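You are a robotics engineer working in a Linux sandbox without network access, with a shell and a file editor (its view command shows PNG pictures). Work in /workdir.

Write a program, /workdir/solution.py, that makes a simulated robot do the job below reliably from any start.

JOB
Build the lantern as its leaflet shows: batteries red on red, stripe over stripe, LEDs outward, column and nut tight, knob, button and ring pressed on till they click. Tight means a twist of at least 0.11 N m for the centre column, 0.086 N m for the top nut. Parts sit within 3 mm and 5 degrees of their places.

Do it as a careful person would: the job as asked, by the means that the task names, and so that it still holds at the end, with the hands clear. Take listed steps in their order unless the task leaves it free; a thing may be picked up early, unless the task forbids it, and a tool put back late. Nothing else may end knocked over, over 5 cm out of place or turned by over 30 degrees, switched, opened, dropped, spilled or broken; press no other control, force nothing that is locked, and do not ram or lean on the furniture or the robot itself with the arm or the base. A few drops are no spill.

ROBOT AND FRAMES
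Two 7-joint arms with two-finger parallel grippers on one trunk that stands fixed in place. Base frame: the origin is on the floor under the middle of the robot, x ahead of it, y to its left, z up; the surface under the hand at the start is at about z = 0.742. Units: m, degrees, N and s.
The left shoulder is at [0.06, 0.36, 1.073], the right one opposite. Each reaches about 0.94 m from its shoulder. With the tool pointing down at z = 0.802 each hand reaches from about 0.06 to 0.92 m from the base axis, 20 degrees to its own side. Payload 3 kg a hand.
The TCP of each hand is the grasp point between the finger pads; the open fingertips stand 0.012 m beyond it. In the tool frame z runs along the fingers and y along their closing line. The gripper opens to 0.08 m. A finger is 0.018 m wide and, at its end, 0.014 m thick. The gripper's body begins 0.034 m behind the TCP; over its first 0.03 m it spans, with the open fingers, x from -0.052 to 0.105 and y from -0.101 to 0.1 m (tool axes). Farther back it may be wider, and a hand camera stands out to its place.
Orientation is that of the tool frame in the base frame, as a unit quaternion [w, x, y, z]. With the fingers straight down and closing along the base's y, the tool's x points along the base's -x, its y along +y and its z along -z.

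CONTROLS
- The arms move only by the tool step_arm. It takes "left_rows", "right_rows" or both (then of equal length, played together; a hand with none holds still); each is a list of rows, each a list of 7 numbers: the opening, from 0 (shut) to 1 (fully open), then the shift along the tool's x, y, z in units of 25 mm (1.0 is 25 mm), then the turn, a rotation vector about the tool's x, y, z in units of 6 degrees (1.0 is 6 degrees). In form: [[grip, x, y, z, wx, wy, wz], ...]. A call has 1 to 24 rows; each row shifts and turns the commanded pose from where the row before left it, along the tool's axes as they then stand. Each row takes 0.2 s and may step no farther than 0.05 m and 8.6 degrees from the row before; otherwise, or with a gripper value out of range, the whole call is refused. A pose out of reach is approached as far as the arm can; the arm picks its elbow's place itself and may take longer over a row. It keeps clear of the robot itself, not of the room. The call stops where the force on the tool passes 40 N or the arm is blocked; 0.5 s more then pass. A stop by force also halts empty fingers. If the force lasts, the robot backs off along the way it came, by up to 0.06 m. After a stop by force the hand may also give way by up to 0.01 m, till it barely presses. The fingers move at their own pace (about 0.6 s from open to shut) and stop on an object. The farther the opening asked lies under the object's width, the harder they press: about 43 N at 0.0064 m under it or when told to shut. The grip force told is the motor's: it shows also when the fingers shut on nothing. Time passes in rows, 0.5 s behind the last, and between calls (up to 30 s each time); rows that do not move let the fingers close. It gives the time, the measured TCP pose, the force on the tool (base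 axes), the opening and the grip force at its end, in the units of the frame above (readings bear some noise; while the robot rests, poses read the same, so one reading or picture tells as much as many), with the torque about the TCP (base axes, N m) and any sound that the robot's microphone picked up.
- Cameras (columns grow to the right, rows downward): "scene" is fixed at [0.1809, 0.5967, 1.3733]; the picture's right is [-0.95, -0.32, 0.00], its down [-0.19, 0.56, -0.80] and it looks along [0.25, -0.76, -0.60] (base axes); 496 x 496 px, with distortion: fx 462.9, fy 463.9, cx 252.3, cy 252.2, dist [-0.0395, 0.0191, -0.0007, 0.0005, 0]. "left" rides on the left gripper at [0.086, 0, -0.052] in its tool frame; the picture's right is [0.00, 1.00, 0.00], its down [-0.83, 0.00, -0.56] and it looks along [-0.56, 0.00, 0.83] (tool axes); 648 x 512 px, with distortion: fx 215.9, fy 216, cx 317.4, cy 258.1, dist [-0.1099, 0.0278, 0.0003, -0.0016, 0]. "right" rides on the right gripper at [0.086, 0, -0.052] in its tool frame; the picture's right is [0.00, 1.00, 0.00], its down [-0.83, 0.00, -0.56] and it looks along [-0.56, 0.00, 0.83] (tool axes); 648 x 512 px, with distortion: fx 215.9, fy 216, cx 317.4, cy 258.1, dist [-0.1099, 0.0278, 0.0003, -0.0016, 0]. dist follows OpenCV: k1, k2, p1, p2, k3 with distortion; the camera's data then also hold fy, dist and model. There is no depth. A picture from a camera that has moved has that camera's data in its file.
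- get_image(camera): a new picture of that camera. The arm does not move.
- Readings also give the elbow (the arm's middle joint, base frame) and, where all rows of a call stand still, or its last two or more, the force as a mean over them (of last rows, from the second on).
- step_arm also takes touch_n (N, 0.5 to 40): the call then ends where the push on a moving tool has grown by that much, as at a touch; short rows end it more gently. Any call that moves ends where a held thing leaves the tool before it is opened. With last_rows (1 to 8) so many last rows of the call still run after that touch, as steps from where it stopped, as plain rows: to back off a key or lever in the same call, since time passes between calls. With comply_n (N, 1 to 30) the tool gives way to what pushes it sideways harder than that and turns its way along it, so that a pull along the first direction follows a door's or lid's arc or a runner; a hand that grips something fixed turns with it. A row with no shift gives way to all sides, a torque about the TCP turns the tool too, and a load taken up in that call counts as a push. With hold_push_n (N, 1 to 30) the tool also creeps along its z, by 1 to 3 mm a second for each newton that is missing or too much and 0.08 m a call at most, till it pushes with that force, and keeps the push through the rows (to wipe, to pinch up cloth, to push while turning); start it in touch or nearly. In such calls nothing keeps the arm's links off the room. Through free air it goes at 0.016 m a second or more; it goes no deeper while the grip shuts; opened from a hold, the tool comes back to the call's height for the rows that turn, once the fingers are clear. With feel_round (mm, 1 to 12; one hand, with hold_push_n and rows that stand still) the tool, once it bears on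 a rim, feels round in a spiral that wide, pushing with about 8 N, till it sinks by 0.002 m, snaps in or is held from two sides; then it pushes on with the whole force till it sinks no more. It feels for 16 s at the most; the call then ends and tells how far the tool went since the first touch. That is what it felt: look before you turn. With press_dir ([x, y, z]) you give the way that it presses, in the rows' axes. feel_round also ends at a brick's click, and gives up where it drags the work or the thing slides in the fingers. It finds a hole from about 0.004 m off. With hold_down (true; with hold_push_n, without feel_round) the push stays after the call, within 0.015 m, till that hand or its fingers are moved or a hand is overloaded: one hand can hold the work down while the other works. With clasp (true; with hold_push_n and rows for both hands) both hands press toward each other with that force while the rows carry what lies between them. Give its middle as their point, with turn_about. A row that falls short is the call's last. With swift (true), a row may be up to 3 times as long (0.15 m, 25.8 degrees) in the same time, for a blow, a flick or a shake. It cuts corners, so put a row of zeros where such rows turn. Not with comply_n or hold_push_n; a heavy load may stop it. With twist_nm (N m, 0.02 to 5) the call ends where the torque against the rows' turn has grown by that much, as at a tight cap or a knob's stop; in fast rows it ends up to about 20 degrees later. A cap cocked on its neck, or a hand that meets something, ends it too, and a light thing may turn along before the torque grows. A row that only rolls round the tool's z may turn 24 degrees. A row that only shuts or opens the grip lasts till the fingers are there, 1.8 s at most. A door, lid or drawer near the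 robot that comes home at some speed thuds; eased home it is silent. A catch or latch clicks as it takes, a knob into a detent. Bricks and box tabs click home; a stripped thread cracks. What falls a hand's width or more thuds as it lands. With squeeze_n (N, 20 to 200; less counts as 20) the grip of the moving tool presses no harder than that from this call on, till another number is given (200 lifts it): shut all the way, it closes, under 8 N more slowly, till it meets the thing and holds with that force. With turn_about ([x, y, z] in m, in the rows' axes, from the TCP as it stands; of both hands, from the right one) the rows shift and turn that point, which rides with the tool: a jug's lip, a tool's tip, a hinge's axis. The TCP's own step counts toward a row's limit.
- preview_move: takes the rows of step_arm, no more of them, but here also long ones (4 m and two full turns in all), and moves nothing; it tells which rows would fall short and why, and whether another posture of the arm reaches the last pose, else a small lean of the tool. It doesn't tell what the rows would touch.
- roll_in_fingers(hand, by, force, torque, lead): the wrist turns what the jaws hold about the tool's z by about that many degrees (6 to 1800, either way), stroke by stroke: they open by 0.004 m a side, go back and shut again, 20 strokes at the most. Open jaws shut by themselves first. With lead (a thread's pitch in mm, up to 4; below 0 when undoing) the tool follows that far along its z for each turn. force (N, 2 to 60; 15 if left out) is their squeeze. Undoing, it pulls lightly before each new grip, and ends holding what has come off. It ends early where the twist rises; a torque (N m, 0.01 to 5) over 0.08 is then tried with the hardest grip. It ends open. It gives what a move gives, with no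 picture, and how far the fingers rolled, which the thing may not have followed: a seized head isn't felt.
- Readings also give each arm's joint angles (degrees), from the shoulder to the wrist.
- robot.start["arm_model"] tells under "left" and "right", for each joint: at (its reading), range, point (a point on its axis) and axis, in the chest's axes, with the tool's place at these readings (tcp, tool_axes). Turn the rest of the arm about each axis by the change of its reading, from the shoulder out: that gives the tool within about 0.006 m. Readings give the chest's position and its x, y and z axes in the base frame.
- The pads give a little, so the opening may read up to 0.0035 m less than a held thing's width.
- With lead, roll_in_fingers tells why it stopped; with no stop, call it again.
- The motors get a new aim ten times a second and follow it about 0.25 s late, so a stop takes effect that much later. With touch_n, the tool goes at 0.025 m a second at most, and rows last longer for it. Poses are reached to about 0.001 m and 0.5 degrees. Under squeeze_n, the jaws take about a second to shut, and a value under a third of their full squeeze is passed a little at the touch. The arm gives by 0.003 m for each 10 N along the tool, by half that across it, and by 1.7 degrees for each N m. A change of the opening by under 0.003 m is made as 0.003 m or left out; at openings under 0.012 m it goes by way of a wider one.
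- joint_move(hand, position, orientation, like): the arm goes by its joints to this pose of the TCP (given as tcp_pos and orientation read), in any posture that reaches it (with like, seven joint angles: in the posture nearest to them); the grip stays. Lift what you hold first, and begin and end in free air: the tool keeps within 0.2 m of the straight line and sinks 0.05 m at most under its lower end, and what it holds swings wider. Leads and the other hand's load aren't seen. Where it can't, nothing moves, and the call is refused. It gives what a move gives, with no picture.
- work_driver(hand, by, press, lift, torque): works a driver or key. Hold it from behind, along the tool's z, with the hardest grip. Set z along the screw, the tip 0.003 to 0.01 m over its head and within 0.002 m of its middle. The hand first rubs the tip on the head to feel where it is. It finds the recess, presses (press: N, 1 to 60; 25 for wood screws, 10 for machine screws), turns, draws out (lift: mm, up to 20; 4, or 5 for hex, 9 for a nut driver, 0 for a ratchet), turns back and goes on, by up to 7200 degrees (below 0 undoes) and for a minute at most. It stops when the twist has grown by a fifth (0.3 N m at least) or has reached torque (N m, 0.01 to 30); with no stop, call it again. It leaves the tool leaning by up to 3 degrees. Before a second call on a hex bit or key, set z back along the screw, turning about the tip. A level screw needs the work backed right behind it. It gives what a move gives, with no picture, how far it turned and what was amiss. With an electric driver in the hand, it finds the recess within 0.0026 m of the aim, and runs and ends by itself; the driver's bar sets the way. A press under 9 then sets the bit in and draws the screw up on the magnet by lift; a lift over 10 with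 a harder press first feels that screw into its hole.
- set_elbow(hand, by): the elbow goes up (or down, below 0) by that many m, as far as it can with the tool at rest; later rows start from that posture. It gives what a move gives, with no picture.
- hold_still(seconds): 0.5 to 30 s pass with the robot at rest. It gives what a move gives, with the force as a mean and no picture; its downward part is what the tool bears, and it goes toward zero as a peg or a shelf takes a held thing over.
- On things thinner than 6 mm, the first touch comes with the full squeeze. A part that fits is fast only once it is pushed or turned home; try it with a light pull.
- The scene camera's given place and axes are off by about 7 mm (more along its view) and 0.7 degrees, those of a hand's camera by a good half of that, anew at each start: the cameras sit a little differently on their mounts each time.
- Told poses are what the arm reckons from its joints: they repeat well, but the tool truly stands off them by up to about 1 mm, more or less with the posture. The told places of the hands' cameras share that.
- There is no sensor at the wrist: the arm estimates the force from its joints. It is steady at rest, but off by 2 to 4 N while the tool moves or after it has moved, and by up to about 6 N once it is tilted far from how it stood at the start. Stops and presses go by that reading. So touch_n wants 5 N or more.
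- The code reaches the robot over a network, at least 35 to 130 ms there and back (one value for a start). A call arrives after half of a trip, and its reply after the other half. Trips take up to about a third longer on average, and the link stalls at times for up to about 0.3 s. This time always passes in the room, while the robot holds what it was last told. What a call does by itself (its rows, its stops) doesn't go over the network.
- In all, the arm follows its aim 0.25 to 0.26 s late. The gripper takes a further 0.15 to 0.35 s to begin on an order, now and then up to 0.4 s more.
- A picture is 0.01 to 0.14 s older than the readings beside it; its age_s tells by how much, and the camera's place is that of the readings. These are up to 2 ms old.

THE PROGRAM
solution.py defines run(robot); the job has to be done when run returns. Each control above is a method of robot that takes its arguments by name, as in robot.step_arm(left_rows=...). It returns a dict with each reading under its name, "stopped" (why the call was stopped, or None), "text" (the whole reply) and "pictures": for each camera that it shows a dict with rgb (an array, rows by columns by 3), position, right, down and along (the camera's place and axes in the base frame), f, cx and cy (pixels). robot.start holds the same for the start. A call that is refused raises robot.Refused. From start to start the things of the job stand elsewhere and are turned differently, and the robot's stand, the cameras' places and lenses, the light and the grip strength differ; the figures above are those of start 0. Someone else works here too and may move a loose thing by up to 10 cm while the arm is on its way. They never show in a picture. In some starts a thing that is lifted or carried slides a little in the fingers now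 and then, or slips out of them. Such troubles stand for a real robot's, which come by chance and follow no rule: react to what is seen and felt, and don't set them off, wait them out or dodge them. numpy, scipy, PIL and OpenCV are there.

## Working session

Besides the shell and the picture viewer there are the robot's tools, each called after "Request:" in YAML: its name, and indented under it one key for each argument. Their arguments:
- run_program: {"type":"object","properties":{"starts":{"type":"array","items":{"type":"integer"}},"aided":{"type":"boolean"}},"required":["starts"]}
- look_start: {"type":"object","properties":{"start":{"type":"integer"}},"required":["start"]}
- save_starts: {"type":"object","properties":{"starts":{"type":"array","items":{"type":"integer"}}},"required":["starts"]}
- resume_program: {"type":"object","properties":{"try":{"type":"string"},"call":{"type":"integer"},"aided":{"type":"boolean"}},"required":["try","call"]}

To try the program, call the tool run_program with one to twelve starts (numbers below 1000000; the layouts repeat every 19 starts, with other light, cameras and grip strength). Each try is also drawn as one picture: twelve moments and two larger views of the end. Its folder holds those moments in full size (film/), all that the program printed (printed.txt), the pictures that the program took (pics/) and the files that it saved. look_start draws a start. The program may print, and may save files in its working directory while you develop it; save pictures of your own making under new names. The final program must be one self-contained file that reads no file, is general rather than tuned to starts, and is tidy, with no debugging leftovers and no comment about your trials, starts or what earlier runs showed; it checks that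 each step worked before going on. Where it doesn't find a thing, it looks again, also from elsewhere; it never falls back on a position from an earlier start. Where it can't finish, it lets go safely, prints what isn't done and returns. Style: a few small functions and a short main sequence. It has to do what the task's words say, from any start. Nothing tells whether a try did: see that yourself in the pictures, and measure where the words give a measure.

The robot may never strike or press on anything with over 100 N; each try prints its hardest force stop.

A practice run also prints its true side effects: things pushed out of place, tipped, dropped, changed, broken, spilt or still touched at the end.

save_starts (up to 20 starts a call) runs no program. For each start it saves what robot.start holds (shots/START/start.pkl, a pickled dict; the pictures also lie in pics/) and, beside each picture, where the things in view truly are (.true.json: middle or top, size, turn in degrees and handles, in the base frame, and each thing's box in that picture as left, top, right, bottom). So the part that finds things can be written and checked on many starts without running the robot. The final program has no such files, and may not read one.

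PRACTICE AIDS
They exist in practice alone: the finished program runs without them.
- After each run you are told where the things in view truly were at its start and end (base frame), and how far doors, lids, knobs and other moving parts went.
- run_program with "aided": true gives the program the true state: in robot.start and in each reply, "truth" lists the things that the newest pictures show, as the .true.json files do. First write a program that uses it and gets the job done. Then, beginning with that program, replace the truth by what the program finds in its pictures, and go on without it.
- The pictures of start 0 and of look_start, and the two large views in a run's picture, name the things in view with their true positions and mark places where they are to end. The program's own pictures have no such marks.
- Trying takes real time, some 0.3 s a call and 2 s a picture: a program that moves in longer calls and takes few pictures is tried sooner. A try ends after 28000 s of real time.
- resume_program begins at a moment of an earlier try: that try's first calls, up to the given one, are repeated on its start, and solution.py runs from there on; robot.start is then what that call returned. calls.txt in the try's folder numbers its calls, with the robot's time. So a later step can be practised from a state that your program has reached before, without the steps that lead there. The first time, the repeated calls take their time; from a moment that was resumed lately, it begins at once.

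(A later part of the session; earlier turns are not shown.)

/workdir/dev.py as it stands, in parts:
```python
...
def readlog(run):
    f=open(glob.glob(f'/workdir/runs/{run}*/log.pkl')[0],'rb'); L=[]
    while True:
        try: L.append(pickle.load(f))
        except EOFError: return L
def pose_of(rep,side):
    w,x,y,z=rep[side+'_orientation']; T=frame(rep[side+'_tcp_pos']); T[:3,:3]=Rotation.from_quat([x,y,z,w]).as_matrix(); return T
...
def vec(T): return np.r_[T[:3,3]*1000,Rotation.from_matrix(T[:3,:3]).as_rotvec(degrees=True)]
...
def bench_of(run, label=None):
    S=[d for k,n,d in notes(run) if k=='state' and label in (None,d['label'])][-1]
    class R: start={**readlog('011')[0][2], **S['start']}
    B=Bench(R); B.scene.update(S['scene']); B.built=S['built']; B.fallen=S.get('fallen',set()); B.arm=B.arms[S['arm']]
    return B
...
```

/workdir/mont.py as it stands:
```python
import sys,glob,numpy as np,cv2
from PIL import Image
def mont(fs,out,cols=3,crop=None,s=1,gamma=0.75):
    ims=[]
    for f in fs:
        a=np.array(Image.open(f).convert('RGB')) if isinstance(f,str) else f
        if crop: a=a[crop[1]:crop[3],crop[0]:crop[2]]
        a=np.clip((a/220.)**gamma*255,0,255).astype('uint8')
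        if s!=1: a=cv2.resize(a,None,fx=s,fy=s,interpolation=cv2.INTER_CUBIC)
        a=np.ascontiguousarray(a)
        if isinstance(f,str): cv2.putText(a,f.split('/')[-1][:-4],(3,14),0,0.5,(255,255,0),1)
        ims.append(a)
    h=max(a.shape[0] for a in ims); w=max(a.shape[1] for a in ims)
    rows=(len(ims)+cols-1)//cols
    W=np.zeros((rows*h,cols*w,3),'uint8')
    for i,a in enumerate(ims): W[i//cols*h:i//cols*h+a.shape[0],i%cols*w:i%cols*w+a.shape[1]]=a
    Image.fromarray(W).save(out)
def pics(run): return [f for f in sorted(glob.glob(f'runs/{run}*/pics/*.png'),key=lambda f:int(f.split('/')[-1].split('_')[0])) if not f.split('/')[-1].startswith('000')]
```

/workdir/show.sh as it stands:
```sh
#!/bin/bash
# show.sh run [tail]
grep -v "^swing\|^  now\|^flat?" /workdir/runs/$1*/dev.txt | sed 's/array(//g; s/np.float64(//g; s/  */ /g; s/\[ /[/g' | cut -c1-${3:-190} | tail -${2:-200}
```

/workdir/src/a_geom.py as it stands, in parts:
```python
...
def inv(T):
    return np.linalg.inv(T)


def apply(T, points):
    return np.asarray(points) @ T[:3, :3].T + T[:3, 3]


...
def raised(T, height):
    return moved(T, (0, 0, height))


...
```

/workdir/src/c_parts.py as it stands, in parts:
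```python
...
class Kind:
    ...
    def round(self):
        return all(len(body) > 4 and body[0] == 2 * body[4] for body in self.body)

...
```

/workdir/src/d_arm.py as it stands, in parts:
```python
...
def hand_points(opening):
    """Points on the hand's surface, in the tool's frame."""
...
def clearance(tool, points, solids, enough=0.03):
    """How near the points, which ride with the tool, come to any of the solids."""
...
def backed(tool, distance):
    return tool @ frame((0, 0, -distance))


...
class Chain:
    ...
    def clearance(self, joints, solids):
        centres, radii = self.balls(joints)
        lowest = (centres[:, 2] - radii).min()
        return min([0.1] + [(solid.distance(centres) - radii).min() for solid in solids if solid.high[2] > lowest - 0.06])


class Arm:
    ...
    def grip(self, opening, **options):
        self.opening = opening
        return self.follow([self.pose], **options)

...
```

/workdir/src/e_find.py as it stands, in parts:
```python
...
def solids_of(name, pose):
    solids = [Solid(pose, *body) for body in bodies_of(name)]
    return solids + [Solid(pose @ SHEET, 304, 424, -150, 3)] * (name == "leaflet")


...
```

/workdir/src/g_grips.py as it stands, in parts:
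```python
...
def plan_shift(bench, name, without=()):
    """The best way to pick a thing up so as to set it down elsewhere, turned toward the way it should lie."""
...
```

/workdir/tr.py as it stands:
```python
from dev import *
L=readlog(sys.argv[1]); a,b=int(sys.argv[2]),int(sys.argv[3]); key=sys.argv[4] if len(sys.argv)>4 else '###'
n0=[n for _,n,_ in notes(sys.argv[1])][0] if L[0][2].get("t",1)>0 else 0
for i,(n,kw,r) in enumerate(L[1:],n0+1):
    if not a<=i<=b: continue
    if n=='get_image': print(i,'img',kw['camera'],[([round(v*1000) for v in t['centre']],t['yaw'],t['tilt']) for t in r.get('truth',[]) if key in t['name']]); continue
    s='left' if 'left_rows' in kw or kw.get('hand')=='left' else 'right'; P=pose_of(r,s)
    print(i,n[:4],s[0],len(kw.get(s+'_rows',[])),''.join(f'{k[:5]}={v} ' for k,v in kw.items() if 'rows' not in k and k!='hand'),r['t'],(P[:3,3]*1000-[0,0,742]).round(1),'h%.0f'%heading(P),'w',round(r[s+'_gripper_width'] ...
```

Request:
run_program:
  starts: [49,53,56,59,60,61,62,63,64,65]
  aided: true

```text
start 49: the program ran to its end; ended at 1572 s after 683 calls; force stops 0; side effects: none; picture: runs/038_start49/film.png
truly, at the start (base frame, m): lantern base middle [0.496, -0.038, 0.752], turned -136.0 degrees; battery middle [0.595, 0.114, 0.759], turned 111.0 degrees; battery middle [0.65, 0.341, 0.759], turned 1.0 degrees; lantern deck middle [0.415, 0.344, 0.768], turned -157.0 degrees; led board middle [0.591, 0.368, 0.783], turned -90.0 degrees; led board middle [0.589, 0.326, 0.783], turned -90.0 degrees; led board middle [0.589, 0.284, 0.783], turned -90.0 degrees; led board middle [0.589, 0.242, 0.783], turned -90.0 degrees; guard rod middle [0.615, -0.11, 0.794], turned -90.0 degrees; guard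 rod middle [0.615, -0.152, 0.794], turned -90.0 degrees; guard rod middle [0.615, -0.194, 0.794], turned -90.0 degrees; guard rod middle [0.615, -0.236, 0.794], turned -90.0 degrees; board retainer middle [0.339, -0.23, 0.749], turned -111.0 degrees; clear globe middle [0.438, -0.187, 0.788], turned 94.0 degrees; lantern hood middle [0.433, -0.356, 0.756], turned 87.0 degrees; dimmer knob middle [0.374, -0.148, 0.749], turned -176.0 degrees
truly, at the end (base frame, m): lantern base middle [0.482, 0.022, 0.752], turned -160.0 degrees; lantern deck middle [0.482, 0.022, 0.778], turned -160.0 degrees; led board middle [0.495, 0.027, 0.827], turned 110.0 degrees; led board middle [0.468, 0.017, 0.827], turned -70.0 degrees; led board middle [0.478, 0.034, 0.827], turned -160.0 degrees; guard rod middle [0.464, -0.018, 0.834], turned -115.0 degrees; guard rod middle [0.522, 0.004, 0.834], turned -24.0 degrees; guard rod middle [0.501, 0.062, 0.834], turned -115.0 degrees; guard rod middle [0.443, 0.041, 0.834], turned 50.0 degrees; board retainer middle [0.482, 0.022, 0.863], turned -131.0 degrees; clear globe middle [0.482, 0.022, 0.834], turned 114.0 degrees; lantern hood middle [0.482, 0.022, 0.887], turned 126.0 degrees; dimmer knob middle [0.469, 0.06, 0.795], turned 129.0 degrees; switch button middle [0.496, -0.015, 0.795], turned 90.0 degrees; centre column middle [0.482, 0.022, 0.837], turned -80.0 degrees; top nut middle [0.482, 0.022, 0.907], turned -13.0 degrees
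ALL DONE

start 53: the program ran to its end; ended at 1034 s after 458 calls; force stops 1, the hardest at 40 N; side effects: lantern rod2 is still touched; picture: runs/038_start53/film.png
truly, at the start (base frame, m): lantern base middle [0.579, -0.057, 0.752], turned -14.0 degrees; battery middle [0.479, 0.035, 0.759], turned 98.0 degrees; battery middle [0.627, 0.15, 0.759], turned -165.0 degrees; lantern deck middle [0.49, 0.154, 0.768], turned 27.0 degrees; led board middle [0.691, 0.268, 0.783], turned -90.0 degrees; led board middle [0.689, 0.226, 0.783], turned -90.0 degrees; led board middle [0.689, 0.184, 0.783], turned -90.0 degrees; led board middle [0.689, 0.142, 0.783], turned -90.0 degrees; guard rod middle [0.715, -0.21, 0.794], turned -90.0 degrees; guard rod middle [0.715, -0.252, 0.794], turned -90.0 degrees; guard rod middle [0.715, -0.294, 0.794], turned -90.0 degrees; guard rod middle [0.715, -0.336, 0.794], turned -90.0 degrees; board retainer middle [0.445, -0.105, 0.749], turned -6.0 degrees; clear globe middle [0.648, -0.213, 0.788], turned 172.0 degrees; lantern hood middle [0.529, -0.263, 0.756], turned 8.0 degrees; dimmer knob middle [0.612, 0.233, 0.749], turned -130.0 degrees
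truly, at the end (base frame, m): lantern base middle [0.579, -0.058, 0.752], turned -14.0 degrees; lantern deck middle [0.579, -0.058, 0.778], turned -14.0 degrees; led board middle [0.594, -0.061, 0.827], turned 76.0 degrees; led board middle [0.582, -0.043, 0.827], turned 166.0 degrees; led board middle [0.575, -0.072, 0.827], turned -14.0 degrees; led board middle [0.567, -0.054, 0.827], turned -104.0 degrees; guard rod middle [0.715, -0.21, 0.794], turned -90.0 degrees; guard rod middle [0.715, -0.252, 0.794], turned -90.0 degrees; guard rod middle [0.715, -0.294, 0.794], turned -90.0 degrees; guard rod middle [0.715, -0.336, 0.794], turned -90.0 degrees; board retainer middle [0.445, -0.105, 0.749], turned -6.0 degrees; clear globe middle [0.6, -0.38, 0.788], turned 162.0 degrees; lantern hood middle [0.529, -0.263, 0.756], turned 8.0 degrees; dimmer knob middle [0.57, -0.096, 0.795], turned 126.0 degrees; switch button middle [0.589, -0.019, 0.795], turned 161.0 degrees; centre column middle [0.682, -0.179, 0.751], turned -23.0 degrees
FAILED column at call 457
Traceback (most recent call last):
  File "solution.py", line 1018, in travel
    return self.move(goal)
           ~~~~~~~~~^^^^^^
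  File "solution.py", line 981, in move
    raise Trouble("the arm was stopped on its way")
<run_path>.Trouble: the arm was stopped on its way

start 56: the program ran to its end; ended at 1599 s after 638 calls; force stops 0; side effects: none; picture: runs/038_start56/film.png
truly, at the start (base frame, m): lantern base middle [0.563, 0.032, 0.752], turned -77.0 degrees; battery middle [0.78, 0.283, 0.759], turned 15.0 degrees; battery middle [0.388, 0.333, 0.759], turned -16.0 degrees; lantern deck middle [0.513, 0.384, 0.768], turned 86.0 degrees; led board middle [0.591, 0.368, 0.783], turned -90.0 degrees; led board middle [0.589, 0.326, 0.783], turned -90.0 degrees; led board middle [0.589, 0.284, 0.783], turned -90.0 degrees; led board middle [0.589, 0.242, 0.783], turned -90.0 degrees; guard rod middle [0.615, -0.11, 0.794], turned -90.0 degrees; guard rod middle [0.615, -0.152, 0.794], turned -90.0 degrees; guard rod middle [0.615, -0.194, 0.794], turned -90.0 degrees; guard rod middle [0.615, -0.236, 0.794], turned -90.0 degrees; board retainer middle [0.559, -0.164, 0.749], turned -61.0 degrees; clear globe middle [0.426, -0.353, 0.788], turned 166.0 degrees; lantern hood middle [0.349, -0.198, 0.756], turned 14.0 degrees; dimmer knob middle [0.344, 0.019, 0.749], turned -143.0 degrees
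truly, at the end (base frame, m): lantern base middle [0.419, -0.04, 0.752], turned -92.0 degrees; lantern deck middle [0.42, -0.04, 0.778], turned -92.0 degrees; led board middle [0.435, -0.04, 0.827], turned 88.0 degrees; led board middle [0.407, -0.039, 0.827], turned -92.0 degrees; led board middle [0.42, -0.025, 0.827], turned 178.0 degrees; guard rod middle [0.452, -0.01, 0.834], turned -107.0 degrees; guard rod middle [0.39, -0.008, 0.834], turned -17.0 degrees; guard rod middle [0.388, -0.07, 0.834], turned 118.0 degrees; clear globe middle [0.419, -0.04, 0.834], turned -148.0 degrees; lantern hood middle [0.42, -0.04, 0.887], turned 29.0 degrees; dimmer knob middle [0.38, -0.039, 0.795], turned -69.0 degrees; switch button middle [0.46, -0.041, 0.795], turned -166.0 degrees; centre column middle [0.419, -0.04, 0.837], turned -65.0 degrees; top nut middle [0.419, -0.04, 0.907], turned 164.0 degrees; hanging ring middle [0.419, -0.04, 0.94], turned -92.0 degrees
ALL DONE

start 59: the program ran to its end; ended at 1383 s after 556 calls; force stops 0; side effects: none; picture: runs/038_start59/film.png
truly, at the start (base frame, m): lantern base middle [0.542, 0.048, 0.752], turned -174.0 degrees; battery middle [0.373, 0.167, 0.759], turned 58.0 degrees; battery middle [0.657, 0.281, 0.759], turned -91.0 degrees; lantern deck middle [0.475, 0.336, 0.768], turned 22.0 degrees; led board middle [0.591, 0.368, 0.783], turned -90.0 degrees; led board middle [0.589, 0.326, 0.783], turned -90.0 degrees; led board middle [0.589, 0.284, 0.783], turned -90.0 degrees; led board middle [0.589, 0.242, 0.783], turned -90.0 degrees; guard rod middle [0.615, -0.11, 0.794], turned -90.0 degrees; guard rod middle [0.615, -0.152, 0.794], turned -90.0 degrees; guard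 rod middle [0.615, -0.194, 0.794], turned -90.0 degrees; guard rod middle [0.615, -0.236, 0.794], turned -90.0 degrees; board retainer middle [0.568, 0.185, 0.749], turned -175.0 degrees; clear globe middle [0.385, -0.036, 0.788], turned -101.0 degrees; lantern hood middle [0.391, -0.298, 0.756], turned 105.0 degrees; dimmer knob middle [0.688, 0.35, 0.749], turned 12.0 degrees
truly, at the end (base frame, m): lantern base middle [0.543, 0.047, 0.752], turned -175.0 degrees; lantern deck middle [0.543, 0.048, 0.778], turned -175.0 degrees; led board middle [0.558, 0.049, 0.827], turned 95.0 degrees; led board middle [0.53, 0.047, 0.827], turned -85.0 degrees; led board middle [0.542, 0.062, 0.827], turned -175.0 degrees; guard rod middle [0.515, 0.014, 0.834], turned -130.0 degrees; guard rod middle [0.576, 0.02, 0.834], turned -40.0 degrees; guard rod middle [0.571, 0.081, 0.834], turned -130.0 degrees; guard rod middle [0.509, 0.076, 0.834], turned 35.0 degrees; board retainer middle [0.542, 0.048, 0.863], turned -132.0 degrees; clear globe middle [0.542, 0.048, 0.834], turned -98.0 degrees; lantern hood middle [0.543, 0.048, 0.887], turned 124.0 degrees; dimmer knob middle [0.539, 0.087, 0.795], turned 79.0 degrees; centre column middle [0.543, 0.047, 0.837], turned -69.0 degrees; top nut middle [0.543, 0.047, 0.907], turned -56.0 degrees; hanging ring middle [0.543, 0.047, 0.94], turned 6.0 degrees
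ALL DONE

start 60: the program ran to its end; ended at 1442 s after 534 calls; force stops 1, the hardest at 128 N; side effects: lantern hood is still touched; picture: runs/038_start60/film.png
truly, at the start (base frame, m): lantern base middle [0.537, -0.002, 0.752], turned -94.0 degrees; battery middle [0.6, 0.294, 0.759], turned -109.0 degrees; battery middle [0.394, 0.366, 0.759], turned -92.0 degrees; lantern deck middle [0.403, 0.192, 0.768], turned 103.0 degrees; led board middle [0.541, 0.368, 0.783], turned -90.0 degrees; led board middle [0.539, 0.326, 0.783], turned -90.0 degrees; led board middle [0.539, 0.284, 0.783], turned -90.0 degrees; led board middle [0.539, 0.242, 0.783], turned -90.0 degrees; guard rod middle [0.565, -0.11, 0.794], turned -90.0 degrees; guard rod middle [0.565, -0.152, 0.794], turned -90.0 degrees; guard rod middle [0.565, -0.194, 0.794], turned -90.0 degrees; guard rod middle [0.565, -0.236, 0.794], turned -90.0 degrees; board retainer middle [0.455, -0.24, 0.749], turned -167.0 degrees; clear globe middle [0.478, -0.136, 0.788], turned 70.0 degrees; lantern hood middle [0.306, -0.376, 0.756], turned 146.0 degrees; dimmer knob middle [0.293, -0.139, 0.749], turned 123.0 degrees
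truly, at the end (base frame, m): lantern base middle [0.499, 0.039, 0.752], turned -95.0 degrees; lantern deck middle [0.499, 0.039, 0.778], turned -96.0 degrees; led board middle [0.498, 0.024, 0.827], turned -5.0 degrees; led board middle [0.486, 0.04, 0.827], turned -96.0 degrees; led board middle [0.501, 0.054, 0.827], turned 174.0 degrees; guard rod middle [0.533, 0.067, 0.834], turned -110.0 degrees; guard rod middle [0.471, 0.073, 0.834], turned -50.0 degrees; guard rod middle [0.465, 0.012, 0.834], turned 175.0 degrees; board retainer middle [0.5, 0.039, 0.863], turned -142.0 degrees; clear globe middle [0.5, 0.039, 0.834], turned 78.0 degrees; lantern hood middle [0.5, 0.039, 0.887], turned -175.0 degrees; dimmer knob middle [0.46, 0.043, 0.795], turned 178.0 degrees; centre column middle [0.499, 0.039, 0.837], turned -72.0 degrees; top nut middle [0.499, 0.039, 0.907], turned -143.0 degrees; hanging ring middle [0.395, 0.012, 0.748], turned 34.0 degrees; lantern leaflet middle [0.741, -0.043, 0.875], turned -80.0 degrees
FAILED ring at call 533
Traceback (most recent call last):
  File "solution.py", line 1018, in travel
    return self.move(goal)
           ~~~~~~~~~^^^^^^
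  File "solution.py", line 981, in move
    raise Trouble("the arm was stopped on its way")
<run_path>.Trouble: the arm was stopped on its way

start 61: the program ran to its end; ended at 1394 s after 556 calls; force stops 0; side effects: none; picture: runs/038_start61/film.png
truly, at the start (base frame, m): lantern base middle [0.608, -0.123, 0.752], turned -2.0 degrees; battery middle [0.437, -0.282, 0.759], turned 40.0 degrees; battery middle [0.533, 0.234, 0.759], turned 112.0 degrees; lantern deck middle [0.415, 0.088, 0.768], turned -37.0 degrees; led board middle [0.591, 0.218, 0.783], turned -90.0 degrees; led board middle [0.589, 0.176, 0.783], turned -90.0 degrees; led board middle [0.589, 0.134, 0.783], turned -90.0 degrees; led board middle [0.589, 0.092, 0.783], turned -90.0 degrees; guard rod middle [0.615, -0.26, 0.794], turned -90.0 degrees; guard rod middle [0.615, -0.302, 0.794], turned -90.0 degrees; guard rod middle [0.615, -0.344, 0.794], turned -90.0 degrees; guard rod middle [0.615, -0.386, 0.794], turned -90.0 degrees; board retainer middle [0.509, -0.209, 0.749], turned 6.0 degrees; clear globe middle [0.347, -0.197, 0.788], turned 22.0 degrees; lantern hood middle [0.507, -0.543, 0.756], turned 102.0 degrees; dimmer knob middle [0.498, -0.278, 0.749], turned 103.0 degrees
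truly, at the end (base frame, m): lantern base middle [0.525, -0.079, 0.752], turned -16.0 degrees; lantern deck middle [0.525, -0.079, 0.778], turned -16.0 degrees; guard rod middle [0.504, -0.041, 0.834], turned -61.0 degrees; guard rod middle [0.487, -0.1, 0.834], turned 29.0 degrees; clear globe middle [0.525, -0.079, 0.834], turned 39.0 degrees; lantern hood middle [0.525, -0.079, 0.887], turned 174.0 degrees; dimmer knob middle [0.514, -0.117, 0.795], turned 132.0 degrees; switch button middle [0.536, -0.041, 0.795], turned -118.0 degrees; top nut middle [0.525, -0.079, 0.907], turned -53.0 degrees; hanging ring middle [0.525, -0.079, 0.941], turned -17.0 degrees; lantern leaflet middle [0.812, -0.073, 0.875], turned -84.0 degrees
FAILED ring at call 555
Traceback (most recent call last):
  File "solution.py", line 1606, in press_on
    press(bench, name, raised(bench.scene[name], kind_of(name).corners[:, 2].max() + 0.0012))
    ~~~~~^^^^^^^^^^^^^^^^^^^^^^^^^^^^^^^^^^^^^^^^^^^^^^^^^^^^^^^^^^^^^^^^^^^^^^^^^^^^^^^^^^^^
  File "solution.py", line 1599, in press
    raise Trouble(f"the {name} does not click")
<run_path>.Trouble: the ring does not click

start 62: the program ran to its end; ended at 1490 s after 621 calls; force stops 0; side effects: none; picture: runs/038_start62/film.png
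truly, at the start (base frame, m): lantern base middle [0.572, -0.14, 0.752], turned 79.0 degrees; battery middle [0.487, 0.314, 0.759], turned -52.0 degrees; battery middle [0.66, -0.028, 0.759], turned 9.0 degrees; lantern deck middle [0.533, 0.166, 0.768], turned -168.0 degrees; led board middle [0.641, 0.318, 0.783], turned -90.0 degrees; led board middle [0.639, 0.276, 0.783], turned -90.0 degrees; led board middle [0.639, 0.234, 0.783], turned -90.0 degrees; led board middle [0.639, 0.192, 0.783], turned -90.0 degrees; guard rod middle [0.665, -0.16, 0.794], turned -90.0 degrees; guard rod middle [0.665, -0.202, 0.794], turned -90.0 degrees; guard rod middle [0.665, -0.244, 0.794], turned -90.0 degrees; guard rod middle [0.665, -0.286, 0.794], turned -90.0 degrees; board retainer middle [0.583, -0.326, 0.749], turned -125.0 degrees; clear globe middle [0.56, 0.016, 0.788], turned -141.0 degrees; lantern hood middle [0.452, -0.355, 0.756], turned 115.0 degrees; dimmer knob middle [0.456, 0.046, 0.749], turned -85.0 degrees
truly, at the end (base frame, m): lantern base middle [0.48, -0.142, 0.752], turned 87.0 degrees; lantern deck middle [0.48, -0.142, 0.778], turned 87.0 degrees; lantern hood middle [0.479, -0.142, 0.887], turned 143.0 degrees; switch button middle [0.44, -0.14, 0.795], turned 50.0 degrees; centre column middle [0.48, -0.142, 0.837], turned -74.0 degrees; top nut middle [0.48, -0.142, 0.907], turned -88.0 degrees; hanging ring middle [0.48, -0.142, 0.94], turned -94.0 degrees
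ALL DONE

start 63: the program ran to its end; ended at 82 s after 41 calls; force stops 0; side effects: none; picture: runs/038_start63/film.png
truly, at the start (base frame, m): lantern base middle [0.568, 0.074, 0.752], turned 123.0 degrees; battery middle [0.319, 0.088, 0.759], turned -118.0 degrees; battery middle [0.442, 0.045, 0.759], turned 8.0 degrees; lantern deck middle [0.343, 0.33, 0.768], turned -24.0 degrees; led board middle [0.541, 0.368, 0.783], turned -90.0 degrees; led board middle [0.539, 0.326, 0.783], turned -90.0 degrees; led board middle [0.539, 0.284, 0.783], turned -90.0 degrees; led board middle [0.539, 0.242, 0.783], turned -90.0 degrees; guard rod middle [0.565, -0.11, 0.794], turned -90.0 degrees; guard rod middle [0.565, -0.152, 0.794], turned -90.0 degrees; guard rod middle [0.565, -0.194, 0.794], turned -90.0 degrees; guard rod middle [0.565, -0.236, 0.794], turned -90.0 degrees; board retainer middle [0.496, -0.054, 0.749], turned 85.0 degrees; clear globe middle [0.392, -0.16, 0.788], turned -157.0 degrees; lantern hood middle [0.339, -0.334, 0.756], turned 37.0 degrees; dimmer knob middle [0.436, 0.097, 0.749], turned 47.0 degrees
truly, at the end (base frame, m): lantern base middle [0.568, 0.074, 0.752], turned 123.0 degrees; battery middle [0.319, 0.088, 0.759], turned -118.0 degrees; battery middle [0.551, 0.063, 0.765], turned 122.0 degrees; lantern deck middle [0.343, 0.33, 0.768], turned -24.0 degrees; led board middle [0.541, 0.368, 0.783], turned -90.0 degrees; led board middle [0.539, 0.326, 0.783], turned -90.0 degrees; led board middle [0.539, 0.284, 0.783], turned -90.0 degrees; led board middle [0.539, 0.242, 0.783], turned -90.0 degrees; guard rod middle [0.565, -0.11, 0.794], turned -90.0 degrees; guard rod middle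 [0.565, -0.152, 0.794], turned -90.0 degrees; guard rod middle [0.565, -0.194, 0.794], turned -90.0 degrees; guard rod middle [0.565, -0.236, 0.794], turned -90.0 degrees; board retainer middle [0.496, -0.054, 0.749], turned 85.0 degrees; clear globe middle [0.392, -0.16, 0.788], turned -157.0 degrees; lantern hood middle [0.339, -0.334, 0.756], turned 37.0 degrees; dimmer knob middle [0.436, 0.097, 0.749], turned 47.0 degrees
FAILED battery at call 40
Traceback (most recent call last):
  File "solution.py", line 1023, in travel
    self.travel(goal, solids, patient=False)
    ~~~~~~~~~~~^^^^^^^^^^^^^^^^^^^^^^^^^^^^^
  File "solution.py", line 1020, in travel
    raise Trouble("there is no clear way for the arm")
<run_path>.Trouble: there is no clear way for the arm

start 64: the program ran to its end; ended at 1524 s after 604 calls; force stops 0; side effects: none; picture: runs/038_start64/film.png
truly, at the start (base frame, m): lantern base middle [0.482, -0.255, 0.752], turned 3.0 degrees; battery middle [0.624, -0.018, 0.759], turned -82.0 degrees; battery middle [0.703, 0.173, 0.759], turned -28.0 degrees; lantern deck middle [0.489, -0.002, 0.768], turned -63.0 degrees; led board middle [0.591, 0.168, 0.783], turned -90.0 degrees; led board middle [0.589, 0.126, 0.783], turned -90.0 degrees; led board middle [0.589, 0.084, 0.783], turned -90.0 degrees; led board middle [0.589, 0.042, 0.783], turned -90.0 degrees; guard rod middle [0.615, -0.31, 0.794], turned -90.0 degrees; guard rod middle [0.615, -0.352, 0.794], turned -90.0 degrees; guard rod middle [0.615, -0.394, 0.794], turned -90.0 degrees; guard rod middle [0.615, -0.436, 0.794], turned -90.0 degrees; board retainer middle [0.363, -0.51, 0.749], turned -101.0 degrees; clear globe middle [0.717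, -0.552, 0.788], turned 79.0 degrees; lantern hood middle [0.5, -0.482, 0.756], turned 111.0 degrees; dimmer knob middle [0.345, 0.119, 0.749], turned 142.0 degrees
truly, at the end (base frame, m): lantern base middle [0.561, -0.135, 0.752], turned -9.0 degrees; lantern deck middle [0.562, -0.135, 0.778], turned -9.0 degrees; led board middle [0.577, -0.137, 0.827], turned 81.0 degrees; led board middle [0.549, -0.133, 0.827], turned -99.0 degrees; led board middle [0.559, -0.149, 0.827], turned -9.0 degrees; guard rod middle [0.536, -0.099, 0.834], turned -54.0 degrees; guard rod middle [0.587, -0.17, 0.834], turned -145.0 degrees; guard rod middle [0.526, -0.16, 0.834], turned -159.0 degrees; guard rod middle [0.597, -0.109, 0.834], turned 36.0 degrees; board retainer middle [0.561, -0.135, 0.863], turned -50.0 degrees; clear globe middle [0.562, -0.135, 0.834], turned 112.0 degrees; lantern hood middle [0.562, -0.134, 0.887], turned 148.0 degrees; dimmer knob middle [0.555, -0.174, 0.795], turned 162.0 degrees; switch button middle [0.568, -0.095, 0.795], turned -138.0 degrees; centre column middle [0.561, -0.135, 0.837], turned -68.0 degrees; top nut middle [0.561, -0.135, 0.907], turned 29.0 degrees
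ALL DONE

start 65: the program ran to its end; ended at 896 s after 407 calls; force stops 0; side effects: none; picture: runs/038_start65/film.png
truly, at the start (base frame, m): lantern base middle [0.421, -0.291, 0.752], turned -173.0 degrees; battery middle [0.581, 0.196, 0.759], turned -86.0 degrees; battery middle [0.597, -0.089, 0.759], turned 43.0 degrees; lantern deck middle [0.425, 0.178, 0.768], turned 161.0 degrees; led board middle [0.541, 0.168, 0.783], turned -90.0 degrees; led board middle [0.539, 0.126, 0.783], turned -90.0 degrees; led board middle [0.539, 0.084, 0.783], turned -90.0 degrees; led board middle [0.539, 0.042, 0.783], turned -90.0 degrees; guard rod middle [0.565, -0.31, 0.794], turned -90.0 degrees; guard rod middle [0.565, -0.352, 0.794], turned -90.0 degrees; guard rod middle [0.565, -0.394, 0.794], turned -90.0 degrees; guard rod middle [0.565, -0.436, 0.794], turned -90.0 degrees; board retainer middle [0.301, -0.329, 0.749], turned -176.0 degrees; clear globe middle [0.419, -0.443, 0.788], turned -66.0 degrees; lantern hood middle [0.294, -0.455, 0.756], turned 104.0 degrees; dimmer knob middle [0.463, 0.058, 0.749], turned -23.0 degrees
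truly, at the end (base frame, m): lantern base middle [0.381, -0.058, 0.752], turned 176.0 degrees; lantern deck middle [0.381, -0.058, 0.778], turned 176.0 degrees; led board middle [0.379, -0.075, 0.827], turned -4.0 degrees; guard rod middle [0.565, -0.31, 0.794], turned -90.0 degrees; guard rod middle [0.565, -0.352, 0.794], turned -90.0 degrees; guard rod middle [0.565, -0.394, 0.794], turned -90.0 degrees; guard rod middle [0.565, -0.436, 0.794], turned -90.0 degrees; board retainer middle [0.37, -0.373, 0.749], turned -175.0 degrees; clear globe middle [0.419, -0.443, 0.788], turned -66.0 degrees; lantern hood middle [0.294, -0.455, 0.756], turned 104.0 degrees; switch button middle [0.378, -0.098, 0.795], turned 60.0 degrees; centre column middle [0.381, -0.058, 0.837], turned -44.0 degrees; top nut middle [0.619, -0.537, 0.748], turned 179.0 degrees; hanging ring middle [0.452, -0.531, 0.748], turned -2.0 degrees
FAILED retainer at call 406
Traceback (most recent call last):
  File "solution.py", line 1313, in take
    see_on_table(bench, name)
    ~~~~~~~~~~~~^^^^^^^^^^^^^
  File "solution.py", line 1286, in see_on_table
    raise Lost(name, "is not where it was")
<run_path>.Lost: the retainer is not where it was

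During handling of the above exception, another exception occurred:

Traceback (most recent call last):
  File "solution.py", line 953, in park
    self.travel(pointing(np.clip(arm.pose[:3, 3], (0.5, -0.28, 1.1), (0.7, 0.4, 1.1)), heading(arm.pose)), patient=False)
    ~~~~~~~~~~~^^^^^^^^^^^^^^^^^^^^^^^^^^^^^^^^^^^^^^^^^^^^^^^^^^^^^^^^^^^^^^^^^^^^^^^^^^^^^^^^^^^^^^^^^^^^^^^^^^^^^^^^^^
  File "solution.py", line 1020, in travel
    raise Trouble("there is no clear way for the arm")
<run_path>.Trouble: there is no clear way for the arm
```

```bash
cd /workdir; for s in 60 61; do echo "--- $s"; ./show.sh 038_start$s 400 200 | sed -n '/state nut/,$p' | cut -c1-210 | tail -24; done; python3 tr.py 038_start60 522 534 | cut -c1-170
```

```text
--- 60
== state nut call 510 t 1377 cpu 23
plan ring -0.85 False
shift ring -1.0 None
push ring ('right', [432.59, -45.95, 759.59, -42.23, 153.96, -18.26]), [-65.47, 100.57, 0. ]))
floor [-0.09 -0.45 0.01] [0.4 0.7 -2.1]
pushed [-19.39 28.05 0.51] [0.2 1.9 -2.6] stopped in row 11 (right hand): the force on the tool changed by as much as was asked; the commanded pose now lies on the row's line, as far along as the tool
lost: the ring has to be found again
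folded [420.3 -370.3 1380.6 -0.54 179.88 0. ] [-1.6 -26.8 0. 99.1 0. 107.5 -1.9] None 1404.3
look for ring [0.38 0.03] 3 0.51 ([381.57, 30.7 , 750. , 86.79, 28.06, 28.06]), [395.19, 11.85, 750. ]), 90)
plan ring -0.85 False
shift ring -1.0 None
push ring ('left', [424.07, 33.12, 755.92, -8.4 , 164.8 , 1.11]), [-72.96, -52.69, 0. ]))
SHORT [-5.51 -1.44 -21.64 -0.15 -0.31 -0.04] [16.8 17.8 22.4 140.8 -57.7 20.6 97.8] stopped in row 4 (left hand): the force on the tool passed its limit at 128 N (the readings are from after the stop)
#533 pos [417.5 31. 85.4] F [-0.5 1. 3.2] T [-0.25, -0.01, 0.21] w 0.0101 0.1 ['stopped in row 4 (left hand): the force on the tool passed its limit at 128 N (the readings are from after the stop); th
== state failed call 534 t 1442 cpu 38
--- 61
== state nut call 503 t 1290 cpu 20
plan ring 0.55 True
folded [420.7 369.6 1380.2 -0.18 -179.89 0.18] [-1.6 -26.5 0. 98.9 0.1 107.8 -1.7] None 1295.7
see ring [1.12 -0.47] 0.76
floor [0.13 0. -0.02] [-1.3 1.9 2.3]
gripped ring right 14.8 [729.7 -370.6 755.4 -135.47 -108.8 -11.86] [-4.5 47.4 2.7 97.6 13.8 33.9 88.3] 1315.5
meeting 1.17
gripped ring left 5.3 [620. -70.1 1066.8 135.59 0.29 -0.15] [42.6 19.7 -13. 101.3 59. 50.1 -184.7] 1346.4
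handed [620.1 -100.1 1041.5 -101.12 100.81 42.21] [-23.3 13.3 41.4 116.9 47.3 49.9 -104.3] [-2.3 -0.7 0.8] [1.3 2.8 1.6] 0.0148 None
folded [420. -369.9 1380. -0.18 179.66 0. ] [-1.4 -27. -0.1 99.4 -0.1 107.3 -1.6] None 1356.4
lantern hood [1.23 -1.6 -0. ] 0.95
lower ring [0. 0.] True high -0.8 [0.36 0.19] [-1.1 -0.1 2. ] [50.9 22.7 -8.3 105.1 4.1 52.4 24.3]
press ring False [0.36 -0.01 -0.4 ] 
SHORT [0.45 0.4 4.1 -0.08 0.24 0. ] [50.3 18.9 -7.7 102.3 2.9 59. 25. ] None
#555 pos [524.7 -78.8 270. ] F [-0.8 0.4 -1.6] T [-0.25, -0.06, 0.07] w 0.0 32.0 
== state failed call 556 t 1394 cpu 21
522 step l 17  1408.4 [377.1  36.7 229.2] h24 w 49.5 0.1 F [0.0, -0.4, -0.6]  
523 step l 5  1410.0 [380.4  34.  129.4] h24 w 49.5 0.1 F [-1.0, -0.7, -1.4]  
524 img left []
525 step l 18  1414.4 [345.   71.4 129.9] h-90 w 49.5 0.1 F [0.0, -1.3, -2.6]  
526 step l 3  1415.6 [345.5  70.6 130.2] h-91 w 49.5 0.0 F [-0.6, -0.8, -0.8]  
527 img left []
528 step l 19  1420.3 [379.1  34.1 210.1] h155 w 49.5 0.0 F [-1.0, -1.2, -3.0]  
529 step l 5  1421.9 [380.   35.5 130. ] h154 w 49.5 0.0 F [-0.1, -1.6, -0.6]  
530 img left []
531 step l 24  1437.8 [408.1  33.3 170.4] h-45 w 0.0 30.8 F [-0.2, -1.1, -0.3]  
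532 step l 9  1440.2 [418.2  32.4 170.2] h6 w 0.0 30.4 F [0.0, -2.1, -2.2]  
533 step l 5  1441.5 [417.5  31.   85.4] h6 w 10.1 0.1 F [-0.5, 1.0, 3.2] stopped in row 4 (left hand): the force on the tool passed its limit at 128 
534 img left []
```

```bash
cd /workdir && for s in 63 65; do echo "--- $s"; ./show.sh 038_start$s 400 200 | grep -v "cannot follow" | tail -7;  ./show.sh 038_start$s 400 200 | grep "cannot follow" | sed -n '1p;3p;8p;$p'; done; echo; ./show.sh 038_start53 400 200 | sed -n '/state board 4/,$p' | grep -v "cannot follow" | cut -c1-190; grep -c "SHORT\|REFUSED\|NO WAY" runs/038*/dev.txt
```

```text
--- 63
 truth [('ern base', [568, 74], 123.0, 0, 0), ('battery', [319, 88], -118.0, 0, 0), ('battery', [551, 63], 122.0, 0, 5)] mine [568.73 74.77 122.92]
== state battery 1 call 37 t 75 cpu 11
plan battery 2 1.33 False
folded [420. 370.6 1380.3 0.18 -180. -0. ] [-1.6 -26.8 0. 99.2 0. 107.6 -1.5] None 81.6
NO WAY [420.1 -371.2 1379.2 0.18 -179.77 -0.18] [16.8 -27.6 -11.8 99.1 -5.5 108. 4.6] [321.13 87.43 822. -174.69 43.41 0. ]
#40 pos [420.1 -371.2 637.2] F [0.3 -1.3 0.4] T [-0.02, 0.22, -0.06] w 0.08 0.0 
== state failed call 41 t 31 cpu 11
arm cannot follow [410.2 -325.34 1333.48 23.95 -178.18 -0.12] [5.62 -31.71 0. 110.52 0.07 101.42 -9.67] [21.09 -32.4 -9.76 110.44 -5.22 101.75 -3.52]
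arm cannot follow [410.2 -325.34 1337.48 23.95 -178.18 -0.12] [5.62 -31.43 0. 109.68 0.07 101.98 -9.67] [21.11 -32.11 -9.74 109.6 -5.19 102.31 -3.56]
arm cannot follow [410.2 -325.34 1347.48 23.95 -178.18 -0.12] [5.62 -30.69 0. 107.53 0.07 103.39 -9.67] [21.16 -31.36 -9.72 107.45 -5.09 103.71 -3.66]
arm cannot follow [410.2 -325.34 1323.48 23.95 -178.18 -0.12] [5.62 -32.39 0. 112.6 0.07 100.02 -9.67] [21.04 -33.09 -9.79 112.52 -5.32 100.37 -3.44]
--- 65
== state column call 398 t 879 cpu 16
plan retainer 0.94 False
folded [419.5 -370.1 1380.2 0.18 179.66 -0.18] [-1.2 -27.1 -0.2 99.5 -0.2 107.2 -1.4] None 885.3
see retainer [1.42 -0.83] 0.01
lost: the retainer is not where it was
#406 pos [301.3 -328.6 69. ] F [0.2 -1.1 -0.3] T [0.18, 0.01, 0.13] w 0.0692 0.1 
== state failed call 407 t 896 cpu 17
arm cannot follow [500. -280. 1100. 110.15 142.36 -0. ] None None
arm cannot follow [471.61 -286.94 1078.71 -110.14 -142.35 0. ] [57.55 48.42 0. 44.23 0.01 87.35 -17.92] [54.62 48.52 6.36 44.25 -4.76 87.41 -16.4 ]
arm cannot follow [433.77 -296.2 1083.67 -110.12 -142.33 0. ] [60.34 43.39 0. 52.18 0.02 84.45 -15.12] [56.64 43.54 6.92 52.17 -4.77 84.53 -13.34]
arm cannot follow [500. -280. 1100. 110.15 142.36 -0. ] None None

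== state board 4 call 289 t 530 cpu 15
plan column 1.43 False
folded [419.9 370.4 1379.6 0.36 -180. -0. ] [-2.2 -26.8 0.4 99.3 0.2 107.6 -1.6] None 537.9
see column [0.44 -2.26] 0.94
gripped column right 7.6 [716.2 -382.4 907.6 0. 179.88 -0.54] [-0.6 29.3 -1.4 102.5 0.5 48.2 -2.1] 549.6
SHORT [27.56 -188.57 -1.2 0.03 -0.11 17.36] [7.2 11. 5.1 106.8 -1. 62.2 -1.1] stopped in row 11 (right hand): the held thing left the tool; the commanded pose is now the measured one
LOST column [654.4 -232.9 1055.2 -21.76 178.56 0. ] 0.0 554.5
lost: the column slipped out of the fingers
look for column [0.65 -0.23] 3 0.28 ([648.27, -261.49, 750. , -85.46, -57.16, -85.46]), [681.87, -180.16, 750. ]), 90)
plan column -0.84 False
shift column -1.0 None
shift globe 4.92 ([0. , 0. , 45. , -23.49, 178.46, 0. ]), 0.0))
see globe [-8.44 0.58] 0.24
lost: the globe is not where it was
look for globe [0.65 -0.21] 3 0.52 ([631.63, -210.28, 742. , -0. , -0. , -36.4 ]), [631.63, -210.28, 787.5 ]), 0)
plan column -0.84 False
shift column -1.0 None
shift globe 4.92 ([0. , 0. , 45. , -23.49, 178.46, 0. ]), 0.0))
lost: the globe was missed by the fingers
look for globe [0.63 -0.21] 3 0.53 ([631.67, -210.4 , 742. , 0. , 0. , -43.26]), [631.67, -210.4 , 787.5 ]), 0)
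plan column -0.84 False
shift column -1.0 None
shift globe 4.92 ([-0. , 0. , 45. , -90. , 155.88, 0. ]), 0.0))
lost: the globe was missed by the fingers
look for globe [0.63 -0.21] 3 0.53 ([631.87, -210.45, 742. , 0. , 0. , -19.31]), [631.87, -210.45, 787.5 ]), 0)
plan column -0.84 False
shift column -1.0 None
shift globe 4.92 ([0. , 0. , 45. , -23.49, 178.46, 0. ]), 0.0))
lost: the globe was missed by the fingers
look for globe [0.63 -0.21] 3 0.53 ([631.6 , -210.39, 742. , 0. , 0. , -13.74]), [631.6 , -210.39, 787.5 ]), 0)
plan column -0.84 False
shift column -1.0 None
shift globe 4.92 ([0. , 0. , 45. , -68.88, 166.3 , 0. ]), 0.0))
lost: the globe was missed by the fingers
look for globe [0.63 -0.21] 3 0.53 ([631.78, -210.38, 742. , 0. , -0. , -3.6 ]), [631.78, -210.38, 787.5 ]), 0)
plan column -0.84 False
shift column -1.0 None
shift globe 4.92 ([0. , -0. , 45. , 68.88, 166.3 , -0. ]), 0.0))
lost: the globe was missed by the fingers
look for globe [0.63 -0.21] 3 0.52 ([631.75, -210.35, 742. , 0. , -0. , -16.15]), [631.75, -210.35, 787.5 ]), 0)
plan column -0.84 False
shift column -1.0 None
shift globe 4.91 ([-0. , -0. , 45. , -166.3 , 68.88, 0. ]), 0.0))
lost: the globe was missed by the fingers
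look for globe [0.63 -0.21] 3 0.53 ([631.76, -210.34, 742. , 0. , -0. , -17.37]), [631.76, -210.34, 787.5 ]), 0)
plan column -0.84 False
shift column -1.0 None
shift globe 4.88 ([0. , -0. , 45. , 166.3 , 68.88, -0. ]), 0.0))
lost: the globe was missed by the fingers
look for globe [0.63 -0.21] 3 0.52 ([631.79, -210.18, 742. , -0. , 0. , -16.39]), [631.79, -210.18, 787.5 ]), 0)
plan column -0.84 False
shift column -1.0 None
shift globe 4.89 ([0. , -0. , 45. , -173.87, 46.59, 0. ]), 0.0))
lost: the globe was missed by the fingers
look for globe [0.63 -0.21] 3 0.53 ([631.73, -210.18, 742. , -0. , 0. , -17.06]), [631.73, -210.18, 787.5 ]), 0)
plan column -0.84 False
shift column -1.0 None
shift globe 4.79 ([-0. , -0. , 70. , -46.59, 173.87, 0. ]), 0.0))
gripped globe right 57.8 [631.2 -210.3 811.9 -20.12 178.53 -0.18] [27.6 31.2 -12.5 118. 11.9 31.7 -6.2] 1013.4
table globe [599.86 -380. 812. 0. 180. 0. ] [0.24 0.1 0. ]
plan column -0.84 False
shift column 4.19 ([5.92, 0. , 15. , -142.8 , 0. , 109.58]), 1.5000000000000142))
#457 pos [655.8 -242. 65.9] F [-1.2 1.1 0.4] T [-0.26, 0.04, 0.21] w 0.0189 0.1 ['stopped in row 4 (right hand): the force on the tool passed its limit at 40 N (the readings are from after t
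== state failed call 458 t 1034 cpu 201
runs/038_start49/dev.txt:3
runs/038_start53/dev.txt:3
runs/038_start56/dev.txt:4
runs/038_start59/dev.txt:3
runs/038_start60/dev.txt:3
runs/038_start61/dev.txt:3
runs/038_start62/dev.txt:3
runs/038_start63/dev.txt:1
runs/038_start64/dev.txt:3
runs/038_start65/dev.txt:3
```

```bash
cd /workdir && python3 tr.py 038_start53 452 458 | cut -c1-150; python3 - <<'E'
from dev import *
B=bench_of('038_start53','failed'); L=readlog('038_start53'); T=pose_of(L[457][2],'right')
print(vec(T), hand_points(0.017).shape)
p=plan_shift(B,'column'); goal=B.scene['column']@p.grip.pose; print(vec(goal))
for n in ('rod 1','rod 2','rod 3','rod rack','base','deck'):
    S=solids_of(n,B.scene[n]); print(n,[round(clearance(X,hand_points(0.017),S)*1000,1) for X in (T,goal,backed(goal,.03),raised(backed(goal,.025),.025))], (apply(inv(T),apply(B.scene[n],(0,0,0.091)))*1000).round(),(apply(inv(goal),apply(B.scene[n],(0,0,0.091)))*1000).round())
E
grep -h "SHORT\|REFUSED\|NO WAY" runs/038*/dev.txt | sed 's/  */ /g' | cut -c1-110 | head -12
```

```text
452 step r 3  1019.4 [ 599.7 -380.2   89.9] h-0 w 57.8 17.4 F [0.3, -1.2, -1.3]  
453 step r 24 touch=6.0  1024.6 [ 600.1 -379.9   70. ] h-0 w 57.8 17.7 F [-1.1, 0.7, 0.3] stopped in row 23 (right hand): the force on the tool change
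454 step r 1  1025.8 [ 600.1 -379.9   70. ] h-0 w 73.8 0.0 F [-1.2, 0.9, 0.4]  
455 step r 8  1028.0 [ 599.5 -380.1  119.9] h-0 w 73.8 0.0 F [-1.1, 0.3, -1.5]  
456 step r 14  1032.3 [ 657.  -241.4  139.6] h67 w 18.9 0.0 F [-1.5, -1.0, -2.5]  
457 step r 4  1033.5 [ 655.8 -242.    65.9] h68 w 18.9 0.1 F [-1.2, 1.1, 0.4] stopped in row 4 (right hand): the force on the tool passed its limit at
458 img right []
[ 655.8  -242.    807.9    93.34 -138.92   12.49] (1810, 3)
[ 654.   -247.63  755.92   92.9  -138.89   12.23]
rod 1 [np.float64(19.3), np.float64(1.0), np.float64(2.3), np.float64(16.1)] [-44. -43. -44.] [-36. -42. -96.]
rod 2 [np.float64(0.3), np.float64(0.4), np.float64(0.6), np.float64(0.4)] [ -7. -59. -34.] [  1. -58. -86.]
rod 3 [np.float64(11.9), np.float64(0.4), np.float64(10.9), np.float64(10.6)] [ 31. -75. -24.] [ 39. -74. -76.]
rod rack [30.0, np.float64(10.9), np.float64(22.2), 30.0] [ 48. -83. -13.] [ 56. -82. -65.]
base [30.0, 30.0, 30.0, 30.0] [-131.  140.  -61.] [-122.  141. -113.]
deck [30.0, 30.0, 30.0, 30.0] [-128.  140.  -71.] [-120.  141. -122.]
SHORT [ 1.96 -0.47 13.68 0.11 0.2 -0. ] [ 14.4 28.2 25.6 120.6 -20.9 35.1 -5.2] None
SHORT [ 0.8 -0.39 8.2 0.21 0.14 0. ] [ 9.3 17.7 26.5 136.2 -16.3 28.9 -10.9] None
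SHORT [ 1.65 -0.86 11.99 0.41 0.3 -0. ] [ 36.5 7.8 5.9 119.1 -1.2 53.1 23.5] None
SHORT [ 0.19 -1.69 12.38 0.32 -0.04 -0. ] [ 21.8 35.8 14.8 104.3 -12.8 41.3 -60. ] None
SHORT [ 0.35 -0.46 9.4 0.23 -0.11 -0. ] [ 27.8 40.9 16.2 94.9 -14.5 45.9 -53. ] None
SHORT [ 27.56 -188.57 -1.2 0.03 -0.11 17.36] [ 7.2 11. 5.1 106.8 -1. 62.2 -1.1] stopped in row 11 (right hand)
SHORT [ 1.32 1.19 11.19 -0.11 0.11 -0. ] [ 56.2 23.9 -10.7 124.2 8.4 32.4 39.2] None
SHORT [ 0.31 0.75 7.4 -0.23 0.11 -0. ] [ 58.6 16.5 -6.7 135.3 4.2 28.2 48.8] None
SHORT [-42.65 97.52 0.1 -0.23 -0.12 -22.32] [ 56.8 8. -20.7 138.6 4.5 34. 54.8] stopped in row 16 (left hand):
SHORT [ 1.07 -1.02 10.58 0.33 0.48 0. ] [ 70.1 2.8 -22.1 125.9 1.3 51.4 -45.1] None
SHORT [ 0.57 -0.59 10. 0.24 0.09 -0. ] [ 14.9 29.8 21.3 115.9 -17.3 37.3 -36.8] None
SHORT [ 0.83 -1.17 10.29 0. -0. 0. ] [ 14. 22.3 15.1 127.3 -11.3 31.3 -45.8] None
```

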